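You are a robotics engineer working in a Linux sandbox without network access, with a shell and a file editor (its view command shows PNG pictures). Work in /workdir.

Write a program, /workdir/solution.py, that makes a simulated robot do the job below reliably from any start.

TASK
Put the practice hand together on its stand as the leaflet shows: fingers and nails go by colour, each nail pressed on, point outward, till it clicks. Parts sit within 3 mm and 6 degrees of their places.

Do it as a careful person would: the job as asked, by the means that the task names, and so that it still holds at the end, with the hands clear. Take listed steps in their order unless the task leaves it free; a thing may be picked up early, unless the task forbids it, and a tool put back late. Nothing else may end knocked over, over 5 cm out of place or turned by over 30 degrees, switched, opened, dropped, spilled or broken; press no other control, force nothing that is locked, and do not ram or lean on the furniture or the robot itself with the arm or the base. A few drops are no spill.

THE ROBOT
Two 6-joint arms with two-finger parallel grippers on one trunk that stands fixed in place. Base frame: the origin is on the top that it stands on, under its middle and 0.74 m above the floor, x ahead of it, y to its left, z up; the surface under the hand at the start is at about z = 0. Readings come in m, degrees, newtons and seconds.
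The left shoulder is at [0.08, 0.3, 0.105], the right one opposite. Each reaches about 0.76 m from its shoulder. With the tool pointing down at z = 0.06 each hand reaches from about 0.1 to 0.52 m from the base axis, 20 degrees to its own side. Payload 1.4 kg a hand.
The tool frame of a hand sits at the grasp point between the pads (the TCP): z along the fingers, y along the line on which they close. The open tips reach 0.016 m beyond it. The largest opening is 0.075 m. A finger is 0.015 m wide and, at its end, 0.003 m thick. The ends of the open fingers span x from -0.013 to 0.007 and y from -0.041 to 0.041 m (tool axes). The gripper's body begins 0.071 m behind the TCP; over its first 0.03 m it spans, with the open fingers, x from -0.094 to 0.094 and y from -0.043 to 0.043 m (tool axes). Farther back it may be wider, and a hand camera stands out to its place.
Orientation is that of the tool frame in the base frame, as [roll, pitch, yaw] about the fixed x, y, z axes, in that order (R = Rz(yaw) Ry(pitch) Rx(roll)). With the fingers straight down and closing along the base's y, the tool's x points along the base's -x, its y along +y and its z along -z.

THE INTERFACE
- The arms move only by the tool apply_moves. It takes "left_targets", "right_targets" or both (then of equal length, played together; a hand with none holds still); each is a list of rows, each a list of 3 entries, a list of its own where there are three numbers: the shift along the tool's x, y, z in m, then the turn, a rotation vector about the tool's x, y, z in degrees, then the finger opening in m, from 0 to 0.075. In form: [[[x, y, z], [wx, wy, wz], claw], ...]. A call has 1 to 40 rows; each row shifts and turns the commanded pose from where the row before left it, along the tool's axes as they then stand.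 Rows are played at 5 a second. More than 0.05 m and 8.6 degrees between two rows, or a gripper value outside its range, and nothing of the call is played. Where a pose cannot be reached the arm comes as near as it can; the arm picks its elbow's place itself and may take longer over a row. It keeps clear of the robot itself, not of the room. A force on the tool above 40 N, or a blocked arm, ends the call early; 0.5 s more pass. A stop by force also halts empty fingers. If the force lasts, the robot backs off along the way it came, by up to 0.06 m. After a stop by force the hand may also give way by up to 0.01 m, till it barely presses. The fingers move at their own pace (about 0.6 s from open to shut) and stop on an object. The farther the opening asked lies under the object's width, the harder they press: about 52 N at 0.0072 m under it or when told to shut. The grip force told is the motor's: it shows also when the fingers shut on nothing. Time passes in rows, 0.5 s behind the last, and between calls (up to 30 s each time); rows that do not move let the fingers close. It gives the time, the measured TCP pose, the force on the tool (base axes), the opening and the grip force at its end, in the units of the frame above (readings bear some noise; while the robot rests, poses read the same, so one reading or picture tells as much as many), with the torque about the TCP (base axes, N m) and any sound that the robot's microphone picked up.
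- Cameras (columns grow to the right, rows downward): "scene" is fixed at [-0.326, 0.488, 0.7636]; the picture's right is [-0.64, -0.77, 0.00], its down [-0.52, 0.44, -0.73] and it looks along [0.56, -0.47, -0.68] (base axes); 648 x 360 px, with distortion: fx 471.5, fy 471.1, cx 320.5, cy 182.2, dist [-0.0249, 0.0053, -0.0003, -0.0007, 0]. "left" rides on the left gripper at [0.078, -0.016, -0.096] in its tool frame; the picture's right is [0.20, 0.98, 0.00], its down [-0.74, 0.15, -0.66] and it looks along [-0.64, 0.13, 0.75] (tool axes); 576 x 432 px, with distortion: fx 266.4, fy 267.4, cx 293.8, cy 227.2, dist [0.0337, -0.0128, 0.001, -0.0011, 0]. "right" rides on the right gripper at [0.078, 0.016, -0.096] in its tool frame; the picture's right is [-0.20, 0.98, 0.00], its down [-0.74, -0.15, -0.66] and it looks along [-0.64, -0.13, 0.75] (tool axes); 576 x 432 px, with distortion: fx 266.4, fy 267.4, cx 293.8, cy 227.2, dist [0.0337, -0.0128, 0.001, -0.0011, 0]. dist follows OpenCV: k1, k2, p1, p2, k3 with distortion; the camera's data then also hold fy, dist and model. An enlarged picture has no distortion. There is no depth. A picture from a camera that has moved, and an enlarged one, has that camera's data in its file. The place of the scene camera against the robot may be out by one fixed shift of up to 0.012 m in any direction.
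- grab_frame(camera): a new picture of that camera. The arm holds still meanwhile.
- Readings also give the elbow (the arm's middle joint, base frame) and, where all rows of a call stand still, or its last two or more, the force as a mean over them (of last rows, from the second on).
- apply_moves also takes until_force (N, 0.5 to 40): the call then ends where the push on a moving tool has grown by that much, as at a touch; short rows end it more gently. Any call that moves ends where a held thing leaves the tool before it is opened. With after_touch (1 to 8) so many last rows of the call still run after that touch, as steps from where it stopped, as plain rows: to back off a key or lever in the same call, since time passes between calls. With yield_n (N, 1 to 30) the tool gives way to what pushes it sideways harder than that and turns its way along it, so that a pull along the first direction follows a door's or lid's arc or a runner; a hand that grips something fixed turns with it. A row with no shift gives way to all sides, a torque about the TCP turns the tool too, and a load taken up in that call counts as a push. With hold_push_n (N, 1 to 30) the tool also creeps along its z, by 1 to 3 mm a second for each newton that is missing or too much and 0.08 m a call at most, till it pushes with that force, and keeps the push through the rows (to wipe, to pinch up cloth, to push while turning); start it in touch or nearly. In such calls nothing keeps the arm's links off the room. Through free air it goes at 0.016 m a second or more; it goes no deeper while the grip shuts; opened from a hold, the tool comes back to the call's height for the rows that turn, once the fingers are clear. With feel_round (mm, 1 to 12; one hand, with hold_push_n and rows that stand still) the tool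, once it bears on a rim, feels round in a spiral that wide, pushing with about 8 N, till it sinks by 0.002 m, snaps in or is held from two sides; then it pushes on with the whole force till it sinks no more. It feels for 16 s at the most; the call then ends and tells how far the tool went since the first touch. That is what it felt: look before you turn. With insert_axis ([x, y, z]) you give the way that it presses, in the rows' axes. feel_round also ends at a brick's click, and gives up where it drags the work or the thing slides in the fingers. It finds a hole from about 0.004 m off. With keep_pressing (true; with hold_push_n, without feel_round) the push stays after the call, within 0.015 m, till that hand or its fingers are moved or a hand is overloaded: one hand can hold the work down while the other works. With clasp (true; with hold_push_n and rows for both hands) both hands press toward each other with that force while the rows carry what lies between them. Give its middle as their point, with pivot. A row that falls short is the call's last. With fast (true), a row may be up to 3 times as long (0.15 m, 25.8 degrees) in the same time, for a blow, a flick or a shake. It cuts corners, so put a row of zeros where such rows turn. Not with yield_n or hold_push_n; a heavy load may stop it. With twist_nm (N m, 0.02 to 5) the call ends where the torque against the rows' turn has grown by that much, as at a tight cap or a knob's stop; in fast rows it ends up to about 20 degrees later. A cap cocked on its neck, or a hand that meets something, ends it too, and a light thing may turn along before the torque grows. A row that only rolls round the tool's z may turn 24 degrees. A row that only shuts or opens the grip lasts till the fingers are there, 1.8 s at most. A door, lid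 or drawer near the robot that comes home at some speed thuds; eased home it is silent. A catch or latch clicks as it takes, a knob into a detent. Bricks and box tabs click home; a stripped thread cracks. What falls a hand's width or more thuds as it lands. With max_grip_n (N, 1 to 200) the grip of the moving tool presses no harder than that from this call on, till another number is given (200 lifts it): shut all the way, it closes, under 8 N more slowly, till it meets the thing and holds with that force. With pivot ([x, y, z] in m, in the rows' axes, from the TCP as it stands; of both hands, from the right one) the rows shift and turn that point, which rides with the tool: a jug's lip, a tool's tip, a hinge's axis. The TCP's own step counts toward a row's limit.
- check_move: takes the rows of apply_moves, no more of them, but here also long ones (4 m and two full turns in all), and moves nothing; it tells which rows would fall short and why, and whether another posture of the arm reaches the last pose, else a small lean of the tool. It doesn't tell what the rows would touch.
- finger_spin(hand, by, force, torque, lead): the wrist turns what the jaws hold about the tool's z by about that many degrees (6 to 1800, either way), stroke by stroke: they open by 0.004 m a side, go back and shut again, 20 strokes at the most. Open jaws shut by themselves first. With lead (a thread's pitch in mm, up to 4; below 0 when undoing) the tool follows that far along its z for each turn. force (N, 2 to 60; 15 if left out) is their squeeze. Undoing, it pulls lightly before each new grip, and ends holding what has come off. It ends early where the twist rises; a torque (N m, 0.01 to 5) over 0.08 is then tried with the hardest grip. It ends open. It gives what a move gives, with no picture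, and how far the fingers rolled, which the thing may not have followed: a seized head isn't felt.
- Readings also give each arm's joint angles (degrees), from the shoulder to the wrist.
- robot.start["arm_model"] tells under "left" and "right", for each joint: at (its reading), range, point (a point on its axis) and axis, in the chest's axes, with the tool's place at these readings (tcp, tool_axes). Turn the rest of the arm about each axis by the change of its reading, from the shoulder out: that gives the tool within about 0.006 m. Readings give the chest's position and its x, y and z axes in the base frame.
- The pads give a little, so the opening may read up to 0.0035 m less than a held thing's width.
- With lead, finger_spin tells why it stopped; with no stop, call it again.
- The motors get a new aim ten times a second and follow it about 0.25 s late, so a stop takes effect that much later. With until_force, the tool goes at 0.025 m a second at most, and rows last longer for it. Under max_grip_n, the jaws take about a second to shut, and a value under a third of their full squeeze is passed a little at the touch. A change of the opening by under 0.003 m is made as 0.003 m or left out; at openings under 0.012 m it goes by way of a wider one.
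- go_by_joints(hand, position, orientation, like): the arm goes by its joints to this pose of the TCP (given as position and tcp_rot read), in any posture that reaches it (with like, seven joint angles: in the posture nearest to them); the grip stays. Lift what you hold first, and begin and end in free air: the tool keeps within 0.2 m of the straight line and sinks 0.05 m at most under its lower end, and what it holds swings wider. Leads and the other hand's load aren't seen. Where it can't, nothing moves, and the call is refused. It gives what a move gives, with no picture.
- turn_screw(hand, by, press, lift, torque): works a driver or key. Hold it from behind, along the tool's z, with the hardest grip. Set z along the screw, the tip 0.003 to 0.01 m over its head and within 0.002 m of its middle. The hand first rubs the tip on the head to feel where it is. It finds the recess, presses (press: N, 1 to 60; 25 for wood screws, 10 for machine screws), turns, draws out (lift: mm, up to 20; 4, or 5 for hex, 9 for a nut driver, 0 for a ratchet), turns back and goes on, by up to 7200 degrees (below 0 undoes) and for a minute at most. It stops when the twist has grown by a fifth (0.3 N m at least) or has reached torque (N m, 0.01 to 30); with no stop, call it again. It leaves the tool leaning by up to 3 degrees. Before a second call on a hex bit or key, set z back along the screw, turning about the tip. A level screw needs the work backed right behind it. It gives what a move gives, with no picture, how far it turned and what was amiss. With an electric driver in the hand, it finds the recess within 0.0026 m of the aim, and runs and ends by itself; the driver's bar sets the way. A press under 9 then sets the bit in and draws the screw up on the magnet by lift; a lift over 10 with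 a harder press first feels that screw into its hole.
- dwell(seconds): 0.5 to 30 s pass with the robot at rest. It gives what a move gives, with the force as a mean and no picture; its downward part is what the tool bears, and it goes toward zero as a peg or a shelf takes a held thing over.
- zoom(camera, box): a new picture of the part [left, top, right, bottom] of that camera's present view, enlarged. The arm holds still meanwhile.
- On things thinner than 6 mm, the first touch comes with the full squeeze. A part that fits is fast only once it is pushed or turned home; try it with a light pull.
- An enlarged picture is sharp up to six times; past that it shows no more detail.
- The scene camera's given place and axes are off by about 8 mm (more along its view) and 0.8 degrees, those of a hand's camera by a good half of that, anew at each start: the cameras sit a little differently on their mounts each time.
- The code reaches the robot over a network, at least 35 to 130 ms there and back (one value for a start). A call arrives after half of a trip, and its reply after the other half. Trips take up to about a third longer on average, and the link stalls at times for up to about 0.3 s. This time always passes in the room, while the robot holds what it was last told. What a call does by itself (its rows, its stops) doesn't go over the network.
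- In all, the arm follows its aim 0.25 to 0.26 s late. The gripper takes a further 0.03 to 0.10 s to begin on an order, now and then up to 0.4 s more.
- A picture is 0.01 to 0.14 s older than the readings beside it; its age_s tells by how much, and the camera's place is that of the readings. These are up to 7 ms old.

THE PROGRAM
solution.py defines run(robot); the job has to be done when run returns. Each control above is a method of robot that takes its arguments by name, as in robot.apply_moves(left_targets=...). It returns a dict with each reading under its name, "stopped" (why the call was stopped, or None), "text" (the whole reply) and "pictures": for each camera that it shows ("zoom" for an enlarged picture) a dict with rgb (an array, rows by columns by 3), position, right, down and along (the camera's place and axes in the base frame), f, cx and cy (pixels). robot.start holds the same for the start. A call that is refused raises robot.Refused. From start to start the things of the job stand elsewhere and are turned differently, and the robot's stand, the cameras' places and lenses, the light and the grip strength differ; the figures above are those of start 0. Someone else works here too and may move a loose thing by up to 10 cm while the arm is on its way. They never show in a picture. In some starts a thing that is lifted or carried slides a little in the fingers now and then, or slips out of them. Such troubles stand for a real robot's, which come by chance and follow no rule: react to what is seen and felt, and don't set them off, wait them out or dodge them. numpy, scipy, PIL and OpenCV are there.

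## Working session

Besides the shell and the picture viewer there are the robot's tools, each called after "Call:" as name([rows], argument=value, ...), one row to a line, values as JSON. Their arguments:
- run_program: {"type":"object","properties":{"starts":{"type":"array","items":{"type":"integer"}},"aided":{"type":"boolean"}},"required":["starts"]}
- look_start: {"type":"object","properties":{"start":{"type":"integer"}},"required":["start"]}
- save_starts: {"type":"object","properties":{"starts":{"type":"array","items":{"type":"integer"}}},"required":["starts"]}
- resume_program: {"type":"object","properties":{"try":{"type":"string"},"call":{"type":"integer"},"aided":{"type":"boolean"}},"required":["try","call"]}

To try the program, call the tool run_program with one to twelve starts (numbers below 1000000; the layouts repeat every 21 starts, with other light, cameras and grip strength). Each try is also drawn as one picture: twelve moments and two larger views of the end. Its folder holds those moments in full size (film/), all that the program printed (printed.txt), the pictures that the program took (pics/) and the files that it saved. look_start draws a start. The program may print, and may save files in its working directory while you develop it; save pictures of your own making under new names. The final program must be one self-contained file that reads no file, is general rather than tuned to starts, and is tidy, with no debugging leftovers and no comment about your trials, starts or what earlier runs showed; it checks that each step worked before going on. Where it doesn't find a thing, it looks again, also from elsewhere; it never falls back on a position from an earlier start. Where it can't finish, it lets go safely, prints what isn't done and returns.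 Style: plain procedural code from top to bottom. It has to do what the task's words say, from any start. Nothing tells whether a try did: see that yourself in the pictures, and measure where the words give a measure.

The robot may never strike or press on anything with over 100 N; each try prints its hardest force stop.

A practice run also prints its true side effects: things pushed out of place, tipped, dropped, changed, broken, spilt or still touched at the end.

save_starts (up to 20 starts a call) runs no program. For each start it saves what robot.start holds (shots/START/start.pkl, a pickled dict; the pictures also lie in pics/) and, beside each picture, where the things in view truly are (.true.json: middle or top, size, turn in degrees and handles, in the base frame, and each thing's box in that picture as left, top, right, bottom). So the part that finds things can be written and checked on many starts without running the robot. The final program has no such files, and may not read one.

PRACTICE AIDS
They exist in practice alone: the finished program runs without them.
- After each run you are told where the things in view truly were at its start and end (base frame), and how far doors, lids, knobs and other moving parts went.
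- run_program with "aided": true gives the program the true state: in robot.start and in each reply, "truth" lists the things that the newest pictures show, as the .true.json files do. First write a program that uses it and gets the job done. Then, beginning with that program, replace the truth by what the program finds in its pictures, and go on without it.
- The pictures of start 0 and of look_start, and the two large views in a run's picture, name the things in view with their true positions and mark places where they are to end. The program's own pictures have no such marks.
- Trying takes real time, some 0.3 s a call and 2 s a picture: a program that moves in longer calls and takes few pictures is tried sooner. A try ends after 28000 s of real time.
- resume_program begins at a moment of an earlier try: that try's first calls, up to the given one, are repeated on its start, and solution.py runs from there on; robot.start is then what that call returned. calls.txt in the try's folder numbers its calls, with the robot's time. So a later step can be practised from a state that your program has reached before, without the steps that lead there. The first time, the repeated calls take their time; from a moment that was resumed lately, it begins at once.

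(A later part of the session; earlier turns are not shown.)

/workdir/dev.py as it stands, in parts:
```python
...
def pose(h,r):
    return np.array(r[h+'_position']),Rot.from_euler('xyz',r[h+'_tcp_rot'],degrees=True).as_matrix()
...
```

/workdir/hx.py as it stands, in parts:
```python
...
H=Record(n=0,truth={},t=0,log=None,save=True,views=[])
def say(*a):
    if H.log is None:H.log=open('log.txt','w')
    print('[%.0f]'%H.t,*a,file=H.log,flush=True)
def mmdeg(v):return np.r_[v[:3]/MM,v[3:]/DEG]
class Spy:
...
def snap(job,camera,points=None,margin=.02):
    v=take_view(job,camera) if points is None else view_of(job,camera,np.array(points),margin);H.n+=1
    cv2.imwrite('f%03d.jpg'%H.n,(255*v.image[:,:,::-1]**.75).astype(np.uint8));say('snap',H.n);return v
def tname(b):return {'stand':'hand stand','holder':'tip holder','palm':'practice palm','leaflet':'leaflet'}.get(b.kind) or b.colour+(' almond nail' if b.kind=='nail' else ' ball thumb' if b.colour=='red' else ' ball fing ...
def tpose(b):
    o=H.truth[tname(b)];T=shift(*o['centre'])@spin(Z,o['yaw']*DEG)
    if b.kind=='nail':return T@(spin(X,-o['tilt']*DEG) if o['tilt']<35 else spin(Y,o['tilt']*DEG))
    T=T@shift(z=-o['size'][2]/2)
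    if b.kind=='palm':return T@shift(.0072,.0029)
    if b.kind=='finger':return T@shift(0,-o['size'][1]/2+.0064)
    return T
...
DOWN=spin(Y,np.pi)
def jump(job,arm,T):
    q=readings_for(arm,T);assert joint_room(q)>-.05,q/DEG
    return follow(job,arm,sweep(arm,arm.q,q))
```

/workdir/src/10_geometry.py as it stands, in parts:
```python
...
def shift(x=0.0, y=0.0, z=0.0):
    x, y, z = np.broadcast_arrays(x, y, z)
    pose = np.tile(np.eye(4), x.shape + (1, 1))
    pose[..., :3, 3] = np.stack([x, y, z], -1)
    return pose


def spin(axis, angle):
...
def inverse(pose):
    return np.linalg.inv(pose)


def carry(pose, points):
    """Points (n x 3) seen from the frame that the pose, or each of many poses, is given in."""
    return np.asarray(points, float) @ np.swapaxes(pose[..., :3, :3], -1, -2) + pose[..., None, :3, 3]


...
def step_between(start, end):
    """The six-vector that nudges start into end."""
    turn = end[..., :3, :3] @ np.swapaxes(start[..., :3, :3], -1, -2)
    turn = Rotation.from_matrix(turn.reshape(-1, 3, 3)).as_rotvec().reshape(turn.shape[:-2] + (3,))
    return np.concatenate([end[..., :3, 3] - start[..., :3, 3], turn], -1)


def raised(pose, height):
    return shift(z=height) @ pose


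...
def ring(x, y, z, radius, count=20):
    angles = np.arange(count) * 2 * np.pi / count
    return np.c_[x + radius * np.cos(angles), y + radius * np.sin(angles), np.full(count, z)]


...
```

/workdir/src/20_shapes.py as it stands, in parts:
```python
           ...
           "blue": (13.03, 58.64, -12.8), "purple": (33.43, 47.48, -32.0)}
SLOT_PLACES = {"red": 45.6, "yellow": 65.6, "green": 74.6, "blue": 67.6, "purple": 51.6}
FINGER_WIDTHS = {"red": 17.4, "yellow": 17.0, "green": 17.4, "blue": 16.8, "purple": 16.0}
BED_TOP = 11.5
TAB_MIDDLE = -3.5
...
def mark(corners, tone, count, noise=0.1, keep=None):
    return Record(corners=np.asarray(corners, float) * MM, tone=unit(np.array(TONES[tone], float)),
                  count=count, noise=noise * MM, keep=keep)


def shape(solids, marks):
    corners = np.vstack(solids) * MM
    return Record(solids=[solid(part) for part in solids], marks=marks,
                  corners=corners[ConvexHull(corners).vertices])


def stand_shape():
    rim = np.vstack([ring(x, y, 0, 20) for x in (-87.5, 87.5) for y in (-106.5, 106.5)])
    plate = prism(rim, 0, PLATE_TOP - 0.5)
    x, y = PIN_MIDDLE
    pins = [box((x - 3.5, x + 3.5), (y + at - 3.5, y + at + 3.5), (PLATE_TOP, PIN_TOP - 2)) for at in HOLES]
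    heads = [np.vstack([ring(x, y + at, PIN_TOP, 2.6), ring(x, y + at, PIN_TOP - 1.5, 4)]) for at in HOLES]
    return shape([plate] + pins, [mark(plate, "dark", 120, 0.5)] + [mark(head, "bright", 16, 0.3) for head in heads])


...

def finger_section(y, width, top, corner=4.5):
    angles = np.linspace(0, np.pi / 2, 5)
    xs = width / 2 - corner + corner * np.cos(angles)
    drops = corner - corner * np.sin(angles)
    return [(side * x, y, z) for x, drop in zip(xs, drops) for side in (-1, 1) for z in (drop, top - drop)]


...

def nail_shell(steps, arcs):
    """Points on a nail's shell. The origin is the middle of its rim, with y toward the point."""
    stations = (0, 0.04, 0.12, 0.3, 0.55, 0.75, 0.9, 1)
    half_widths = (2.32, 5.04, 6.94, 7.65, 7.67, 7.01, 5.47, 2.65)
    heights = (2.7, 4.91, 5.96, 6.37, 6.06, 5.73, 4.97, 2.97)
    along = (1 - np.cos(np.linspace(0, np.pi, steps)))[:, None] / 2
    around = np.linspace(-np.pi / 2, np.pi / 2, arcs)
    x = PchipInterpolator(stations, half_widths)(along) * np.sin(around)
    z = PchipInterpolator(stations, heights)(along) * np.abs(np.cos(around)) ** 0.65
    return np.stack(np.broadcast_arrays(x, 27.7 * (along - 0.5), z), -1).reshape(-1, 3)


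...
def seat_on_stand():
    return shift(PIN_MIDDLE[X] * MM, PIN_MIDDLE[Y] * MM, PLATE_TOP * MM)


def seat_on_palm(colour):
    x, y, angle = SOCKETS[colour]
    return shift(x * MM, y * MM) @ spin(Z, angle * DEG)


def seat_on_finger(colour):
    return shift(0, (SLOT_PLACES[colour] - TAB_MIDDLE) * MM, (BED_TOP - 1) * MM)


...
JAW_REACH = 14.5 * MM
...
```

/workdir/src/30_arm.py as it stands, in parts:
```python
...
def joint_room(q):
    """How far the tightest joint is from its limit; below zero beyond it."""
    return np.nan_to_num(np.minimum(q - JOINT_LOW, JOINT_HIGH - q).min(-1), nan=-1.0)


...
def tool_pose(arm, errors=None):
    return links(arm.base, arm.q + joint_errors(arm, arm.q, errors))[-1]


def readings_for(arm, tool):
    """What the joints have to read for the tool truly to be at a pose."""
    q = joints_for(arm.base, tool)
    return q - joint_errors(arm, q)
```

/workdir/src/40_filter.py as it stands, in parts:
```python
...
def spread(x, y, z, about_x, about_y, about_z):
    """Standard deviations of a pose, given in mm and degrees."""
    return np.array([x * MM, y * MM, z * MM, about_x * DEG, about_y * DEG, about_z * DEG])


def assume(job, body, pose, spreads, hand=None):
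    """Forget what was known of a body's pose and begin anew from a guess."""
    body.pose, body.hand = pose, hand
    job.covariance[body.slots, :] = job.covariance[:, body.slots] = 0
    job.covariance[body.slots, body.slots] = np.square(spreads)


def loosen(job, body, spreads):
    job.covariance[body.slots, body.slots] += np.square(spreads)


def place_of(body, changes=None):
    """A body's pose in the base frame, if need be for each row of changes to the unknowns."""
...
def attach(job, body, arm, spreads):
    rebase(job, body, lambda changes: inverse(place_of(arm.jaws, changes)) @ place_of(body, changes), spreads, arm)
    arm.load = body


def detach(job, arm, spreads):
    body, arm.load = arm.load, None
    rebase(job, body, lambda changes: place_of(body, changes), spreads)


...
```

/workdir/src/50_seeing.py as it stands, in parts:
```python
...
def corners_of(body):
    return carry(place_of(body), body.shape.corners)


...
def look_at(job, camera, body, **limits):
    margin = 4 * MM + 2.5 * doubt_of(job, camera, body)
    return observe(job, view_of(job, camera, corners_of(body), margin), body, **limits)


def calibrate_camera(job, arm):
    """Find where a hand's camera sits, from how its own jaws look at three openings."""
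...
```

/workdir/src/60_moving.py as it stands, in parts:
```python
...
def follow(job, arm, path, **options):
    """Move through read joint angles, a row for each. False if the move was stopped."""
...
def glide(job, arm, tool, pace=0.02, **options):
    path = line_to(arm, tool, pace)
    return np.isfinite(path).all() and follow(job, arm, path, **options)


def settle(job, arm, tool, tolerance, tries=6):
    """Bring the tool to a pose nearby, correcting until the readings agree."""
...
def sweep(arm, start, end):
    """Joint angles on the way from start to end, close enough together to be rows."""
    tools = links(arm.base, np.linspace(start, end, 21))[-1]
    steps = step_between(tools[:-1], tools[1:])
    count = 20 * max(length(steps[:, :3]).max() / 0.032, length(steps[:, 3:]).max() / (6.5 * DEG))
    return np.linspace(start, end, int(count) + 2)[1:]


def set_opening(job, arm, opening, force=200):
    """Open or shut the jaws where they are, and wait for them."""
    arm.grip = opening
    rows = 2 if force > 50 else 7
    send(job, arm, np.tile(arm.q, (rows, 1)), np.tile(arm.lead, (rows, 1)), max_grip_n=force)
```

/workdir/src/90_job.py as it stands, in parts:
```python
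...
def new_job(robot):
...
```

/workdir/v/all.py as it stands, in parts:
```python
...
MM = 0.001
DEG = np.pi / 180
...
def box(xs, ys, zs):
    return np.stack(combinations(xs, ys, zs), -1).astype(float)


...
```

View /workdir/v/a.png

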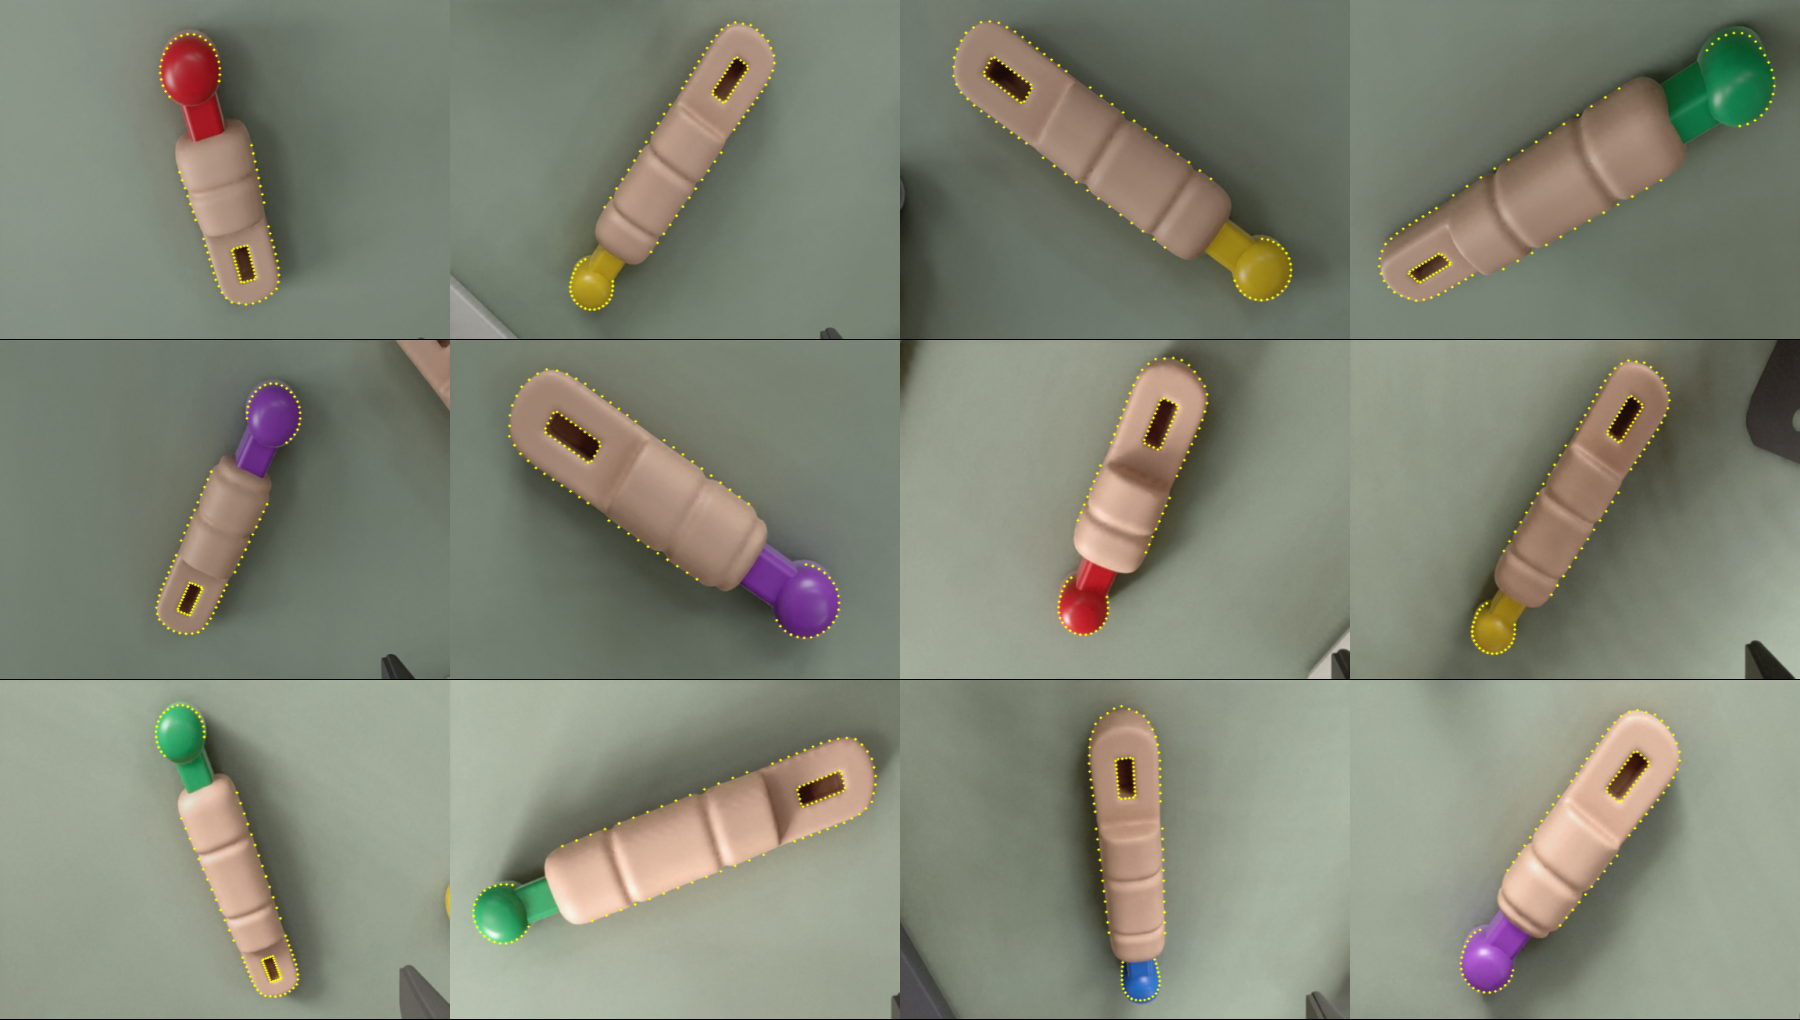

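```bash
cd /workdir && python3 - <<'EOF'
import re
s=open('src/20_shapes.py').read()
a=s.index('def finger_section');b=s.index('def nail_shell')
s=s[:a]+'''def finger_section(y, width, top, insets):
    levels = (0, 0.08, 0.25, 0.5, 0.7, 0.85, 0.95, 1)
    return [(side * (width / 2 - inset), y, level * top) for level, inset in zip(levels, insets) for side in (-1, 1)]


def finger_shape(colour):
    """The origin lies under the ball's middle, with y toward the tip."""
    slot = SLOT_PLACES[colour]
    levels = ((0, 3.5), (2, 5.5), (5, 6), (8, 6.25), (10, 6.35), (11.9, 6.15), (13.9, 5.3), (15.2, 3.2), (15.9, 0.5))
    ball = np.vstack([ring(0, 0, z, radius, 24) for z, radius in levels])
    neck = box((-4.1, 4.1), (4, 16), (0, 12))
    rounded, flat = (2.5, 1, 0.2, 0, 0.45, 1.8, 3.3, 4.5), (2.2, 1.4, 0.55, 0, 0, 0, 0, 1.9)
    body = finger_section(16, FINGER_WIDTHS[colour], 16.3, rounded) + finger_section(slot - 10.5, 16.7, 16.3, rounded)
    nose = ((-10.5, 16), (3, 16.2), (7, 14.9), (9.5, 12.3), (11.3, 4.8))
    tip = [corner for y, width in nose for corner in finger_section(slot + y, width, BED_TOP, flat)]
    form = shape([ball, neck, body, tip], [
        mark(ball, colour, 32, 0.15, lambda at: at[:, Y] < 3.5 * MM),
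        mark(box((-2, 2), (slot - 4.72, slot + 4.72), (BED_TOP,)), "dark", 28),
        mark(body, "skin", 40, 0.25, lambda at: np.abs(at[:, Y] / MM - (slot + 5.5) / 2) < (slot - 30) / 2),
        mark(tip, "skin", 40, 0.15, lambda at: at[:, Y] > (slot - 9) * MM)])
    return form


'''.replace('form = shape(','return shape(').replace('    return form\n','')+s[b:]
s=s.replace('"green": 74.6, "blue": 67.6, "purple": 51.6','"green": 74.9, "blue": 67.9, "purple": 51.5').replace('"yellow": 65.6','"yellow": 65.5')
s=s.replace('{"red": 17.4, "yellow": 17.0, "green": 17.4, "blue": 16.8, "purple": 16.0}','{"red": 17.6, "yellow": 17.1, "green": 17.2, "blue": 17.1, "purple": 16.0}').replace('BED_TOP = 11.5','BED_TOP = 9').replace('(BED_TOP - 1) * MM','BED_TOP * MM')
open('src/20_shapes.py','w').write(s)
EOF
cat > ex.py <<'EOF'
from hx import *
HOME=np.array([0,-25,105,80,0,0])*DEG
def vantage(arm,p,yaw,tilt,dist,up):
    R=spin(Z,yaw*DEG)@spin(Y,-tilt*DEG)@DOWN;C=R@arm.camera.pose
    return shift(*(np.array(p)-carry(C,[[0,-dist*np.sin(up*DEG),dist*np.cos(up*DEG)]])[0]))@R
def begin(robot):
    job=new_job(Spy(robot))
    for a in job.arms:
        follow(job,a,sweep(a,a.q,HOME));calibrate_camera(job,a)
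    snap(job,job.scene)
    for b in [job.stand,job.holder,job.palm]+job.fingers+job.nails:
        if tname(b) in H.truth:assume(job,b,tpose(b),spread(3,3,.3,.3,.3,2) if b.kind!='nail' else spread(3,3,1,3,3,3))
    return job
def tour(job,a,b,vs):
    for yaw,tilt,dist in vs:
        p=corners_of(b).mean(0);az=np.arctan2(*(p-a.base)[1::-1])/DEG;T=vantage(a,p,az+yaw,tilt,dist,22)
        if joint_room(readings_for(a,T))<0 or T[2,3]<.06 or T[0,3]>.47:continue
        jump(job,a,T);look_at(job,a.camera,b)
def grasp(y,z,flip,tilt=0):return shift(0,y*MM,z*MM)@spin(Z,np.pi/2 if flip else -np.pi/2)@DOWN@spin(Y,tilt*DEG)@shift(z=-JAW_REACH)
def state(a,b=None):
    r=a.reply;s='F %s open %.1f grip %.0f'%(r[a.side+'_wrist_force'],a.opening/MM,r[a.side+'_finger_force'])
    return s
def choose(job,b,goal,Gs,arms=None):
    best=None
    for a in arms or job.arms:
        for G in Gs:
            room=min(joint_room(readings_for(a,raised(T@G,h))) for T in (place_of(b),goal) for h in (0,.05))
            if room>0 and (best is None or room>best[0]):best=(room,a,G)
    return best and best[1:]
def pick(job,a,b,G,width,force,held):
    for o in job.arms:
        if o is not a and abs(o.q-HOME).max()>.1:follow(job,o,sweep(o,o.q,HOME))
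    a.grip=width
    jump(job,a,raised(place_of(b)@G,.06));look_at(job,a.camera,b)
    glide(job,a,raised(place_of(b)@G,.022));look_at(job,a.camera,b)
    glide(job,a,place_of(b)@G,.006);settle(job,a,place_of(b)@G,.7*MM,3)
    say('at grasp',b.name,mmdeg(step_between(place_of(b)@G,tool_pose(a))),state(a))
    set_opening(job,a,0,force);say('closed',state(a))
    attach(job,b,a,held);p=b.pose.copy();p[1,3]=0;b.pose=p
    glide(job,a,raised(tool_pose(a),.05));look_at(job,a.camera,b);say('held',state(a),mmdeg(step_between(inverse(G),b.pose)))
def put(job,a,b,parent,seat,hover,depth,width,off=(0,0)):
    aim=lambda h:raised(place_of(parent)@shift(off[0]*MM,off[1]*MM)@seat@inverse(b.pose),h)
    err=lambda:mmdeg(step_between(np.eye(4),inverse(place_of(parent)@seat)@place_of(b)))
    jump(job,a,aim(.055));look_at(job,a.camera,parent,least_match=.5)
    glide(job,a,aim(hover+.006));loosen(job,b,spread(.5,.1,.5,.3,1,.3));look_at(job,a.camera,b);look_at(job,a.camera,parent)
    glide(job,a,aim(hover));settle(job,a,aim(hover),.3*MM);look_at(job,a.camera,parent);say('hover',b.name,err());settle(job,a,aim(hover),.3*MM);say('hover',err(),state(a))
    h=hover
    while h>depth:
        h=max(depth,h-.002);ok=glide(job,a,aim(h),.002);say(' down',err(),state(a))
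        if not ok or a.reply[a.side+'_wrist_force'][2]>6:break
    look_at(job,a.camera,b)
    set_opening(job,a,width);detach(job,a,spread(1,1,2,2,2,2));glide(job,a,raised(tool_pose(a),.05))
    look_at(job,a.camera,b);say('put',b.name,mmdeg(step_between(np.eye(4),inverse(place_of(parent)@seat)@place_of(b))),H.truth[tname(b)])
EOF
cat > solution.py <<'EOF'
import sys; sys.path.insert(0,'/workdir')
from ex import *
def run(robot):
    job=begin(robot);L,R=job.arms;H.save=2
    vs=[(0,0,.2),(60,0,.2),(-60,0,.2),(20,20,.2),(-100,-10,.2),(100,-10,.2),(-30,-15,.2)]
    tour(job,L,job.palm,vs);tour(job,L,job.stand,[(y,t,.24) for y,t,_ in vs])
    c=choose(job,job.palm,place_of(job.stand)@seat_on_stand(),[grasp(-54,3,True),grasp(-43,3,False)],[L]);assert c
    pick(job,L,job.palm,c[1],.065,200,spread(1,.3,1,1,1,.5))
    put(job,L,job.palm,job.stand,seat_on_stand(),.021,0.0,.06)
    tour(job,L,job.palm,vs[:3]);follow(job,L,sweep(L,L.q,HOME));tour(job,R,job.palm,vs)
    for f in job.fingers:
        c=choose(job,f,place_of(job.palm)@seat_on_palm(f.colour),[grasp(SLOT_PLACES[f.colour]*.55+3,2.5,k) for k in(0,1)])
        if not c:say('no way',f.name);continue
        a,G=c;pick(job,a,f,G,.032,25,spread(1,.3,1,1,1,1));put(job,a,f,job.palm,seat_on_palm(f.colour),.023,0.,.026);f.seated=True
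    for f,n in zip(job.fingers,job.nails):
        if not f.seated:continue
        c=choose(job,n,place_of(f)@seat_on_finger(f.colour),[grasp(-2,-2,k,t) for k in(0,1) for t in (0,-12,12)])
        if not c:say('no way',n.name);continue
        a,G=c;pick(job,a,n,G,.028,10,spread(1,.3,1,3,4,3));put(job,a,n,f,seat_on_finger(f.colour),.009,0.001,.024)
        set_opening(job,a,0)
        for k in (0,1):
            T=lambda h:place_of(f)@seat_on_finger(f.colour)@grasp(-3.5,6.4+h,k)
            if joint_room(readings_for(a,T(0)))>0:break
        jump(job,a,T(30));glide(job,a,T(6));settle(job,a,T(6),.7*MM)
        glide(job,a,T(-35),.002,until_force=25);say('pressed',mmdeg(step_between(T(0),tool_pose(a))),state(a))
        glide(job,a,T(50));set_opening(job,a,.05);look_at(job,a.camera,n);say('nail',mmdeg(step_between(np.eye(4),inverse(place_of(f)@seat_on_finger(f.colour))@place_of(n))),H.truth[tname(n)])
EOF
```

```text
(no output)
```

Call:
run_program(starts=[0], aided=true)

```text
start 0: the program crashed; ended at 57 s after 37 calls; force stops 0; side effects: none; picture: runs/015_start0/film.png
truly, at the start (base frame, m): hand stand middle [0.361, 0.152, 0.015], turned -92.0 degrees; practice palm middle [0.232, 0.361, 0.011], turned -76.0 degrees; red ball thumb middle [0.146, 0.213, 0.008], turned 160.0 degrees; yellow ball finger middle [0.155, -0.029, 0.008], turned -75.0 degrees; green ball finger middle [0.227, -0.212, 0.008], turned -52.0 degrees; blue ball finger middle [0.256, 0.008, 0.008], turned 85.0 degrees; purple ball finger middle [0.096, -0.099, 0.008], turned 86.0 degrees; red almond nail middle [0.276, -0.124, 0.006], turned -138.0 degrees; yellow almond nail middle [0.446, -0.213, 0.006], turned 86.0 degrees; green almond nail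 middle [0.448, -0.027, 0.006], turned -69.0 degrees; blue almond nail middle [0.491, -0.132, 0.006], turned -138.0 degrees; purple almond nail middle [0.398, -0.103, 0.006], turned 114.0 degrees; tip holder middle [0.347, -0.105, 0.01], turned 90.0 degrees; leaflet middle [0.628, 0.22, 0.133], turned -86.0 degrees; tall glass middle [0.69, -0.399, 0.075], turned -90.0 degrees; art brush middle [0.705, -0.385, 0.125], turned 5.0 degrees
truly, at the end (base frame, m): hand stand middle [0.361, 0.152, 0.015], turned -92.0 degrees; practice palm middle [0.232, 0.361, 0.011], turned -76.0 degrees; red ball thumb middle [0.146, 0.213, 0.008], turned 160.0 degrees; yellow ball finger middle [0.155, -0.029, 0.008], turned -75.0 degrees; green ball finger middle [0.227, -0.212, 0.008], turned -52.0 degrees; blue ball finger middle [0.256, 0.008, 0.008], turned 85.0 degrees; purple ball finger middle [0.096, -0.099, 0.008], turned 86.0 degrees; red almond nail middle [0.276, -0.124, 0.006], turned -138.0 degrees; yellow almond nail middle [0.446, -0.213, 0.006], turned 86.0 degrees; green almond nail middle [0.448, -0.027, 0.006], turned -69.0 degrees; blue almond nail middle [0.491, -0.132, 0.006], turned -138.0 degrees; purple almond nail middle [0.398, -0.103, 0.006], turned 114.0 degrees; leaflet middle [0.628, 0.22, 0.133], turned -86.0 degrees; tip holder middle [0.347, -0.105, 0.01], turned 90.0 degrees
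Traceback (most recent call last):
  File "solution.py", line 7, in run
    c=choose(job,job.palm,place_of(job.stand)@seat_on_stand(),[grasp(-54,3,True),grasp(-43,3,False)],[L]);assert c
                                                                                                                 ^
AssertionError
```

```bash
cd /workdir && ls -la . src runs | head -100 && wc -l src/*.py *.py
```

```text
.:
total 144
drwxr-xr-x  9 agent agent 4096 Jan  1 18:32 .
drwxr-xr-x 22 root  root  4096 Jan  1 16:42 ..
drwxr-xr-x  2 agent agent 4096 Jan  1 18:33 __pycache__
-rw-r--r--  1 agent agent 1825 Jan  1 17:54 ba1.py
-rw-r--r--  1 agent agent  193 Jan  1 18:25 build.py
-rw-r--r--  1 agent agent 1935 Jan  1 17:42 cal1.py
-rw-r--r--  1 agent agent 3150 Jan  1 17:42 cal2.py
-rw-r--r--  1 agent agent  935 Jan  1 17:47 col1.py
-rw-r--r--  1 agent agent 2720 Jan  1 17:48 core.py
-rw-r--r--  1 agent agent 5657 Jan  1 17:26 dev.py
-rw-r--r--  1 agent agent 3223 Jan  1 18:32 ex.py
-rw-r--r--  1 agent agent  533 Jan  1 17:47 g1.py
-rw-r--r--  1 agent agent 2976 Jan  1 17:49 g2.py
-rw-r--r--  1 agent agent 3222 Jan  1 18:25 hx.py
-rw-r--r--  1 agent agent  916 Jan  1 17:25 kin.py
-rw-r--r--  1 agent agent 3657 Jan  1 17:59 lab.py
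-rw-r--r--  1 agent agent 1039 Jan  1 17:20 ls2.py
-rw-r--r--  1 agent agent  804 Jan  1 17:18 ls_truth.py
-rw-r--r--  1 agent agent 2548 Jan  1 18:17 m_fing.py
-rw-r--r--  1 agent agent 2543 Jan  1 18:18 m_nail.py
-rw-r--r--  1 agent agent 3623 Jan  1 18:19 m_nail2.py
-rw-r--r--  1 agent agent 1694 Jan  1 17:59 m_palm.py
-rw-r--r--  1 agent agent 1340 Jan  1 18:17 m_palm2.py
-rw-r--r--  1 agent agent 1072 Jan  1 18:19 m_stand.py
-rw-r--r--  1 agent agent  805 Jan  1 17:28 mont.py
drwxr-xr-x  2 agent agent 4096 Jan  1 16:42 pics
-rw-r--r--  1 agent agent 1570 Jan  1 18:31 r_fing.py
-rw-r--r--  1 agent agent 2454 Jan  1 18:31 refine.py
drwxr-xr-x 25 agent agent 4096 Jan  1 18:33 runs
drwxr-xr-x 46 agent agent 4096 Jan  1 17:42 shots
-rw-r--r--  1 agent agent 1854 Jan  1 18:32 solution.py
drwxr-xr-x  2 agent agent 4096 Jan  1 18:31 src
drwxr-xr-x  3 agent agent 4096 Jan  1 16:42 start0
-rw-r--r--  1 agent agent 1579 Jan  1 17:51 sv1.py
drwxr-xr-x  2 agent agent 4096 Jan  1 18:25 v

runs:
total 116
drwxr-xr-x 25 agent agent  4096 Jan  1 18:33 .
drwxr-xr-x  9 agent agent  4096 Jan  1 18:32 ..
drwxr-xr-x  3 agent agent  4096 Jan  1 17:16 002_start1
drwxr-xr-x  4 agent agent  4096 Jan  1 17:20 004_start1
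drwxr-xr-x  4 agent agent  4096 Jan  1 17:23 005_start0
drwxr-xr-x  4 agent agent  4096 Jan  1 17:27 006_start0
drwxr-xr-x  4 agent agent  4096 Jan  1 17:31 007_start0
drwxr-xr-x  4 agent agent  4096 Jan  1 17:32 008_start0
drwxr-xr-x  4 agent agent 12288 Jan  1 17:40 009_start20
drwxr-xr-x  4 agent agent 12288 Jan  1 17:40 009_start41
drwxr-xr-x  4 agent agent  4096 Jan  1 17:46 011_start0
drwxr-xr-x  4 agent agent  4096 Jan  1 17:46 011_start108
drwxr-xr-x  4 agent agent  4096 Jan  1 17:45 011_start13
drwxr-xr-x  4 agent agent  4096 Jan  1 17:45 011_start2
drwxr-xr-x  4 agent agent  4096 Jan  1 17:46 011_start20
drwxr-xr-x  4 agent agent  4096 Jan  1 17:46 011_start4
drwxr-xr-x  4 agent agent  4096 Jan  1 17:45 011_start416
drwxr-xr-x  4 agent agent  4096 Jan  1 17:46 011_start9
drwxr-xr-x  4 agent agent  4096 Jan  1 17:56 012_start1
drwxr-xr-x  4 agent agent  4096 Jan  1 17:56 012_start18
drwxr-xr-x  4 agent agent  4096 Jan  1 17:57 012_start20
drwxr-xr-x  4 agent agent  4096 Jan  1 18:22 013_start1
drwxr-xr-x  4 agent agent  4096 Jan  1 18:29 014_start18
drwxr-xr-x  4 agent agent  4096 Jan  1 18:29 014_start20
drwxr-xr-x  4 agent agent  4096 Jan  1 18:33 015_start0

src:
total 56
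drwxr-xr-x 2 agent agent  4096 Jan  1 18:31 .
drwxr-xr-x 9 agent agent  4096 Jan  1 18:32 ..
-rw-r--r-- 1 agent agent  3928 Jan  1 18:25 10_geometry.py
-rw-r--r-- 1 agent agent  6234 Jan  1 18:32 20_shapes.py
-rw-r--r-- 1 agent agent  3999 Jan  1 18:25 30_arm.py
-rw-r--r-- 1 agent agent  4701 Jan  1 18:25 40_filter.py
-rw-r--r-- 1 agent agent 12816 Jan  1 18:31 50_seeing.py
-rw-r--r-- 1 agent agent  3391 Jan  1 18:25 60_moving.py
-rw-r--r-- 1 agent agent  1949 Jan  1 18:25 90_job.py
  122 src/10_geometry.py
  130 src/20_shapes.py
   86 src/30_arm.py
  113 src/40_filter.py
  244 src/50_seeing.py
   77 src/60_moving.py
   39 src/90_job.py
   34 ba1.py
    4 build.py
   39 cal1.py
   56 cal2.py
   15 col1.py
   41 core.py
  107 dev.py
   53 ex.py
    8 g1.py
   57 g2.py
   55 hx.py
   22 kin.py
   65 lab.py
   13 ls2.py
   14 ls_truth.py
   38 m_fing.py
   45 m_nail.py
   54 m_nail2.py
   31 m_palm.py
   24 m_palm2.py
   17 m_stand.py
   14 mont.py
   18 r_fing.py
   37 refine.py
   26 solution.py
   30 sv1.py
 1728 total
```

```bash
cd /workdir && cat src/10_geometry.py src/20_shapes.py
```

```text
"""Put the practice hand together on its stand: palm, then fingers, then nails.

Poses are 4x4 matrices in metres. One Kalman filter holds the arms' joint errors, the
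cameras' mounts and the poses of all things; every picture of a known shape refines it.
"""
from types import SimpleNamespace as Record

import cv2
import numpy as np
from scipy.interpolate import PchipInterpolator
from scipy.spatial import ConvexHull
from scipy.spatial.transform import Rotation

MM = 0.001
DEG = np.pi / 180
X, Y, Z = 0, 1, 2


# ---------------------------------------------------------------- geometry

def shift(x=0.0, y=0.0, z=0.0):
    x, y, z = np.broadcast_arrays(x, y, z)
    pose = np.tile(np.eye(4), x.shape + (1, 1))
    pose[..., :3, 3] = np.stack([x, y, z], -1)
    return pose


def spin(axis, angle):
    angle = np.asarray(angle, float)
    pose = np.tile(np.eye(4), angle.shape + (1, 1))
    a, b = (axis + 1) % 3, (axis + 2) % 3
    pose[..., a, a] = pose[..., b, b] = np.cos(angle)
    pose[..., b, a] = np.sin(angle)
    pose[..., a, b] = -pose[..., b, a]
    return pose


def frame(axes, origin):
    pose = np.eye(4)
    pose[:3, :3], pose[:3, 3] = axes, origin
    return pose


def inverse(pose):
    return np.linalg.inv(pose)


def carry(pose, points):
    """Points (n x 3) seen from the frame that the pose, or each of many poses, is given in."""
    return np.asarray(points, float) @ np.swapaxes(pose[..., :3, :3], -1, -2) + pose[..., None, :3, 3]


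def nudged(pose, step):
    """The pose shifted and turned about its own origin by a six-vector in the outer axes."""
    step = np.asarray(step, float)
    turn = Rotation.from_rotvec(step[..., 3:].reshape(-1, 3)).as_matrix().reshape(step.shape[:-1] + (3, 3))
    result = pose + np.zeros(step.shape[:-1] + (4, 4))
    result[..., :3, :3] = turn @ pose[..., :3, :3]
    result[..., :3, 3] += step[..., :3]
    return result


def step_between(start, end):
    """The six-vector that nudges start into end."""
    turn = end[..., :3, :3] @ np.swapaxes(start[..., :3, :3], -1, -2)
    turn = Rotation.from_matrix(turn.reshape(-1, 3, 3)).as_rotvec().reshape(turn.shape[:-2] + (3,))
    return np.concatenate([end[..., :3, 3] - start[..., :3, 3], turn], -1)


def raised(pose, height):
    return shift(z=height) @ pose


def heading(pose):
    """How far the pose's y axis is turned from the base's y axis, seen from above."""
    return np.arctan2(-pose[..., 0, 1], pose[..., 1, 1])


def length(vectors):
    return np.linalg.norm(vectors, axis=-1)


def unit(vectors):
    return vectors / np.maximum(length(vectors), 1e-12)[..., None]


def combinations(*ranges):
    return [values.ravel() for values in np.meshgrid(*ranges, indexing="ij")]


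def ring(x, y, z, radius, count=20):
    angles = np.arange(count) * 2 * np.pi / count
    return np.c_[x + radius * np.cos(angles), y + radius * np.sin(angles), np.full(count, z)]


def box(xs, ys, zs):
    return np.stack(combinations(xs, ys, zs), -1).astype(float)


def prism(corners, bottom, top):
    return np.array([(x, y, z) for x, y in np.asarray(corners)[:, :2] for z in (bottom, top)], float)


def solid(corners):
    """The faces of the convex hull of corners in mm, as rows of outward normal and offset in m."""
    return np.unique(ConvexHull(np.asarray(corners) * MM).equations.round(6), axis=0)


def gap_to(faces, points):
    """About how far points lie outside a solid; below zero inside it."""
    return (points @ faces[:, :3].T + faces[:, 3]).max(-1)


def hides(faces, eye, points, margin):
    """Whether a solid, grown by margin, lies between the eye and each point."""
    start = faces[:, :3] @ eye + faces[:, 3] - margin
    slope = (points - eye) @ faces[:, :3].T
    reach = -start / np.where(np.abs(slope) < 1e-12, 1e-12, slope)
    enters = np.where(slope < 0, reach, 0).max(-1)
    leaves = np.where(slope >= 0, reach, np.inf).min(-1)
    return (enters < leaves) & (enters < 1)


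# ---------------------------------------------------------------- shapes
# Sizes in this section are in mm. A shape has solids, for sight lines and clearance, and
# marks: convex outlines that show in a picture as a step of a known tone.

COLOURS = ("red", "yellow", "green", "blue", "purple")
TONES = {"red": (2, -1, -1), "yellow": (1, 1, -2), "green": (-3, 2, 1), "blue": (-1, 0, 1),
         "purple": (1, -2, 1), "skin": (3, -1, -2), "dark": (-1, -1, -1), "bright": (1, 1, 1)}

PLATE_TOP = 12
PIN_TOP = 29
PIN_MIDDLE = (8.5, -40.0)
HOLES = (-19.05, 19.05)
PALM_TOP = 20.8
DOTS = {"red": (-33.07, -1.42, 20.0), "yellow": (-26.41, 42.43, 19.75), "green": (-8.05, 47.83, 21.5),
        "blue": (9.97, 45.11, 21.55), "purple": (26.10, 35.71, 20.15)}
SOCKETS = {"red": (-45.2, 4.97, 62.2), "yellow": (-31.77, 55.55, 22.2), "green": (-9.13, 61.6, 4.5),
           "blue": (13.03, 58.64, -12.8), "purple": (33.43, 47.48, -32.0)}
SLOT_PLACES = {"red": 45.6, "yellow": 65.5, "green": 74.9, "blue": 67.9, "purple": 51.5}
FINGER_WIDTHS = {"red": 17.6, "yellow": 17.1, "green": 17.2, "blue": 17.1, "purple": 16.0}
BED_TOP = 9
TAB_MIDDLE = -3.5
TAB_DEPTH = 5.8
NAIL_WIDTH = 15.4


def mark(corners, tone, count, noise=0.1, keep=None):
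    return Record(corners=np.asarray(corners, float) * MM, tone=unit(np.array(TONES[tone], float)),
                  count=count, noise=noise * MM, keep=keep)


def shape(solids, marks):
    corners = np.vstack(solids) * MM
    return Record(solids=[solid(part) for part in solids], marks=marks,
                  corners=corners[ConvexHull(corners).vertices])


def stand_shape():
    rim = np.vstack([ring(x, y, 0, 20) for x in (-87.5, 87.5) for y in (-106.5, 106.5)])
    plate = prism(rim, 0, PLATE_TOP - 0.5)
    x, y = PIN_MIDDLE
    pins = [box((x - 3.5, x + 3.5), (y + at - 3.5, y + at + 3.5), (PLATE_TOP, PIN_TOP - 2)) for at in HOLES]
    heads = [np.vstack([ring(x, y + at, PIN_TOP, 2.6), ring(x, y + at, PIN_TOP - 1.5, 4)]) for at in HOLES]
    return shape([plate] + pins, [mark(plate, "dark", 120, 0.5)] + [mark(head, "bright", 16, 0.3) for head in heads])


def holder_shape():
    plate = box((-110, 110), (-22, 22), (0, 5))
    posts = [box((x - 4.5, x + 4.5), (-11, 4), (5, 20)) for x in range(-88, 89, 44)]
    return shape([plate] + posts, [mark(plate, "bright", 80, 0.6)])


def palm_shape():
    wrist = box((-22.3, 22.3), (-74.5, -30), (0, 18))
    back = prism([(23, -33), (33, -21), (41, 46), (32, 57), (10, 67), (-14, 68), (-39, 58), (-40, 22), (-23, -33)], 0, 18)
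    heel = prism([(-23, -33), (-57, 4), (-51, 14), (-40, 22), (0, 0)], 0, 18)
    dots = [mark(ring(*DOTS[colour], 4.06), colour, 16) for colour in COLOURS]
    holes = [mark(ring(0, y, PALM_TOP, 4.68), "dark", 16, 0.2) for y in HOLES]
    return shape([wrist, back, heel], dots + holes)


def finger_section(y, width, top, insets):
    levels = (0, 0.08, 0.25, 0.5, 0.7, 0.85, 0.95, 1)
    return [(side * (width / 2 - inset), y, level * top) for level, inset in zip(levels, insets) for side in (-1, 1)]


def finger_shape(colour):
    """The origin lies under the ball's middle, with y toward the tip."""
    slot = SLOT_PLACES[colour]
    levels = ((0, 3.5), (2, 5.5), (5, 6), (8, 6.25), (10, 6.35), (11.9, 6.15), (13.9, 5.3), (15.2, 3.2), (15.9, 0.5))
    ball = np.vstack([ring(0, 0, z, radius, 24) for z, radius in levels])
    neck = box((-4.1, 4.1), (4, 16), (0, 12))
    rounded, flat = (2.5, 1, 0.2, 0, 0.45, 1.8, 3.3, 4.5), (2.2, 1.4, 0.55, 0, 0, 0, 0, 1.9)
    body = finger_section(16, FINGER_WIDTHS[colour], 16.3, rounded) + finger_section(slot - 10.5, 16.7, 16.3, rounded)
    nose = ((-10.5, 16), (3, 16.2), (7, 14.9), (9.5, 12.3), (11.3, 4.8))
    tip = [corner for y, width in nose for corner in finger_section(slot + y, width, BED_TOP, flat)]
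    return shape([ball, neck, body, tip], [
        mark(ball, colour, 32, 0.15, lambda at: at[:, Y] < 3.5 * MM),
        mark(box((-2, 2), (slot - 4.72, slot + 4.72), (BED_TOP,)), "dark", 28),
        mark(body, "skin", 40, 0.25, lambda at: np.abs(at[:, Y] / MM - (slot + 5.5) / 2) < (slot - 30) / 2),
        mark(tip, "skin", 40, 0.15, lambda at: at[:, Y] > (slot - 9) * MM)])


def nail_shell(steps, arcs):
    """Points on a nail's shell. The origin is the middle of its rim, with y toward the point."""
    stations = (0, 0.04, 0.12, 0.3, 0.55, 0.75, 0.9, 1)
    half_widths = (2.32, 5.04, 6.94, 7.65, 7.67, 7.01, 5.47, 2.65)
    heights = (2.7, 4.91, 5.96, 6.37, 6.06, 5.73, 4.97, 2.97)
    along = (1 - np.cos(np.linspace(0, np.pi, steps)))[:, None] / 2
    around = np.linspace(-np.pi / 2, np.pi / 2, arcs)
    x = PchipInterpolator(stations, half_widths)(along) * np.sin(around)
    z = PchipInterpolator(stations, heights)(along) * np.abs(np.cos(around)) ** 0.65
    return np.stack(np.broadcast_arrays(x, 27.7 * (along - 0.5), z), -1).reshape(-1, 3)


def nail_shape(colour):
    tab = box((-1.5, 1.5), (TAB_MIDDLE - 4.2, TAB_MIDDLE + 4.2), (-TAB_DEPTH, 0))
    return shape([nail_shell(7, 5), tab], [mark(nail_shell(19, 13), colour, 72, 0.12)])


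def seat_on_stand():
    return shift(PIN_MIDDLE[X] * MM, PIN_MIDDLE[Y] * MM, PLATE_TOP * MM)


def seat_on_palm(colour):
    x, y, angle = SOCKETS[colour]
    return shift(x * MM, y * MM) @ spin(Z, angle * DEG)


def seat_on_finger(colour):
    return shift(0, (SLOT_PLACES[colour] - TAB_MIDDLE) * MM, BED_TOP * MM)


# A jaw's outline in the tool frame, as x, distance from its inner face, and z: down the outer
# edge on the camera's side, round the tip, and back up the slanted edge.
JAW_OUTLINE = np.array([(7.77, 15.38, -34), (7.48, 10.52, -22), (7.24, 7.13, -13.25), (6.93, 5.52, -3),
                        (7.07, 2.33, 13.96), (6, 0, 14.47), (-5.2, -0.19, 13.74), (-26.9, 0.54, -11),
                        (-48.35, 2.11, -35)])
JAW_SLICES = ((14.3, -5, 2.3), (-3, -20, 5.5), (-13, -29, 7.2), (-34, -48, 15.4), (-71, -80, 24))
JAW_FRONT = 7.2
JAW_REACH = 14.5 * MM
WIDE_OPEN = 0.075


def jaw_solids(opening):
    """Each jaw as a stack of wedges."""
    return [solid([(x, side * (opening / 2 / MM + y), z) for z, back, thick in pair
                   for x in (back, JAW_FRONT) for y in (0, thick)])
            for side in (-1, 1) for pair in zip(JAW_SLICES, JAW_SLICES[1:])]
```

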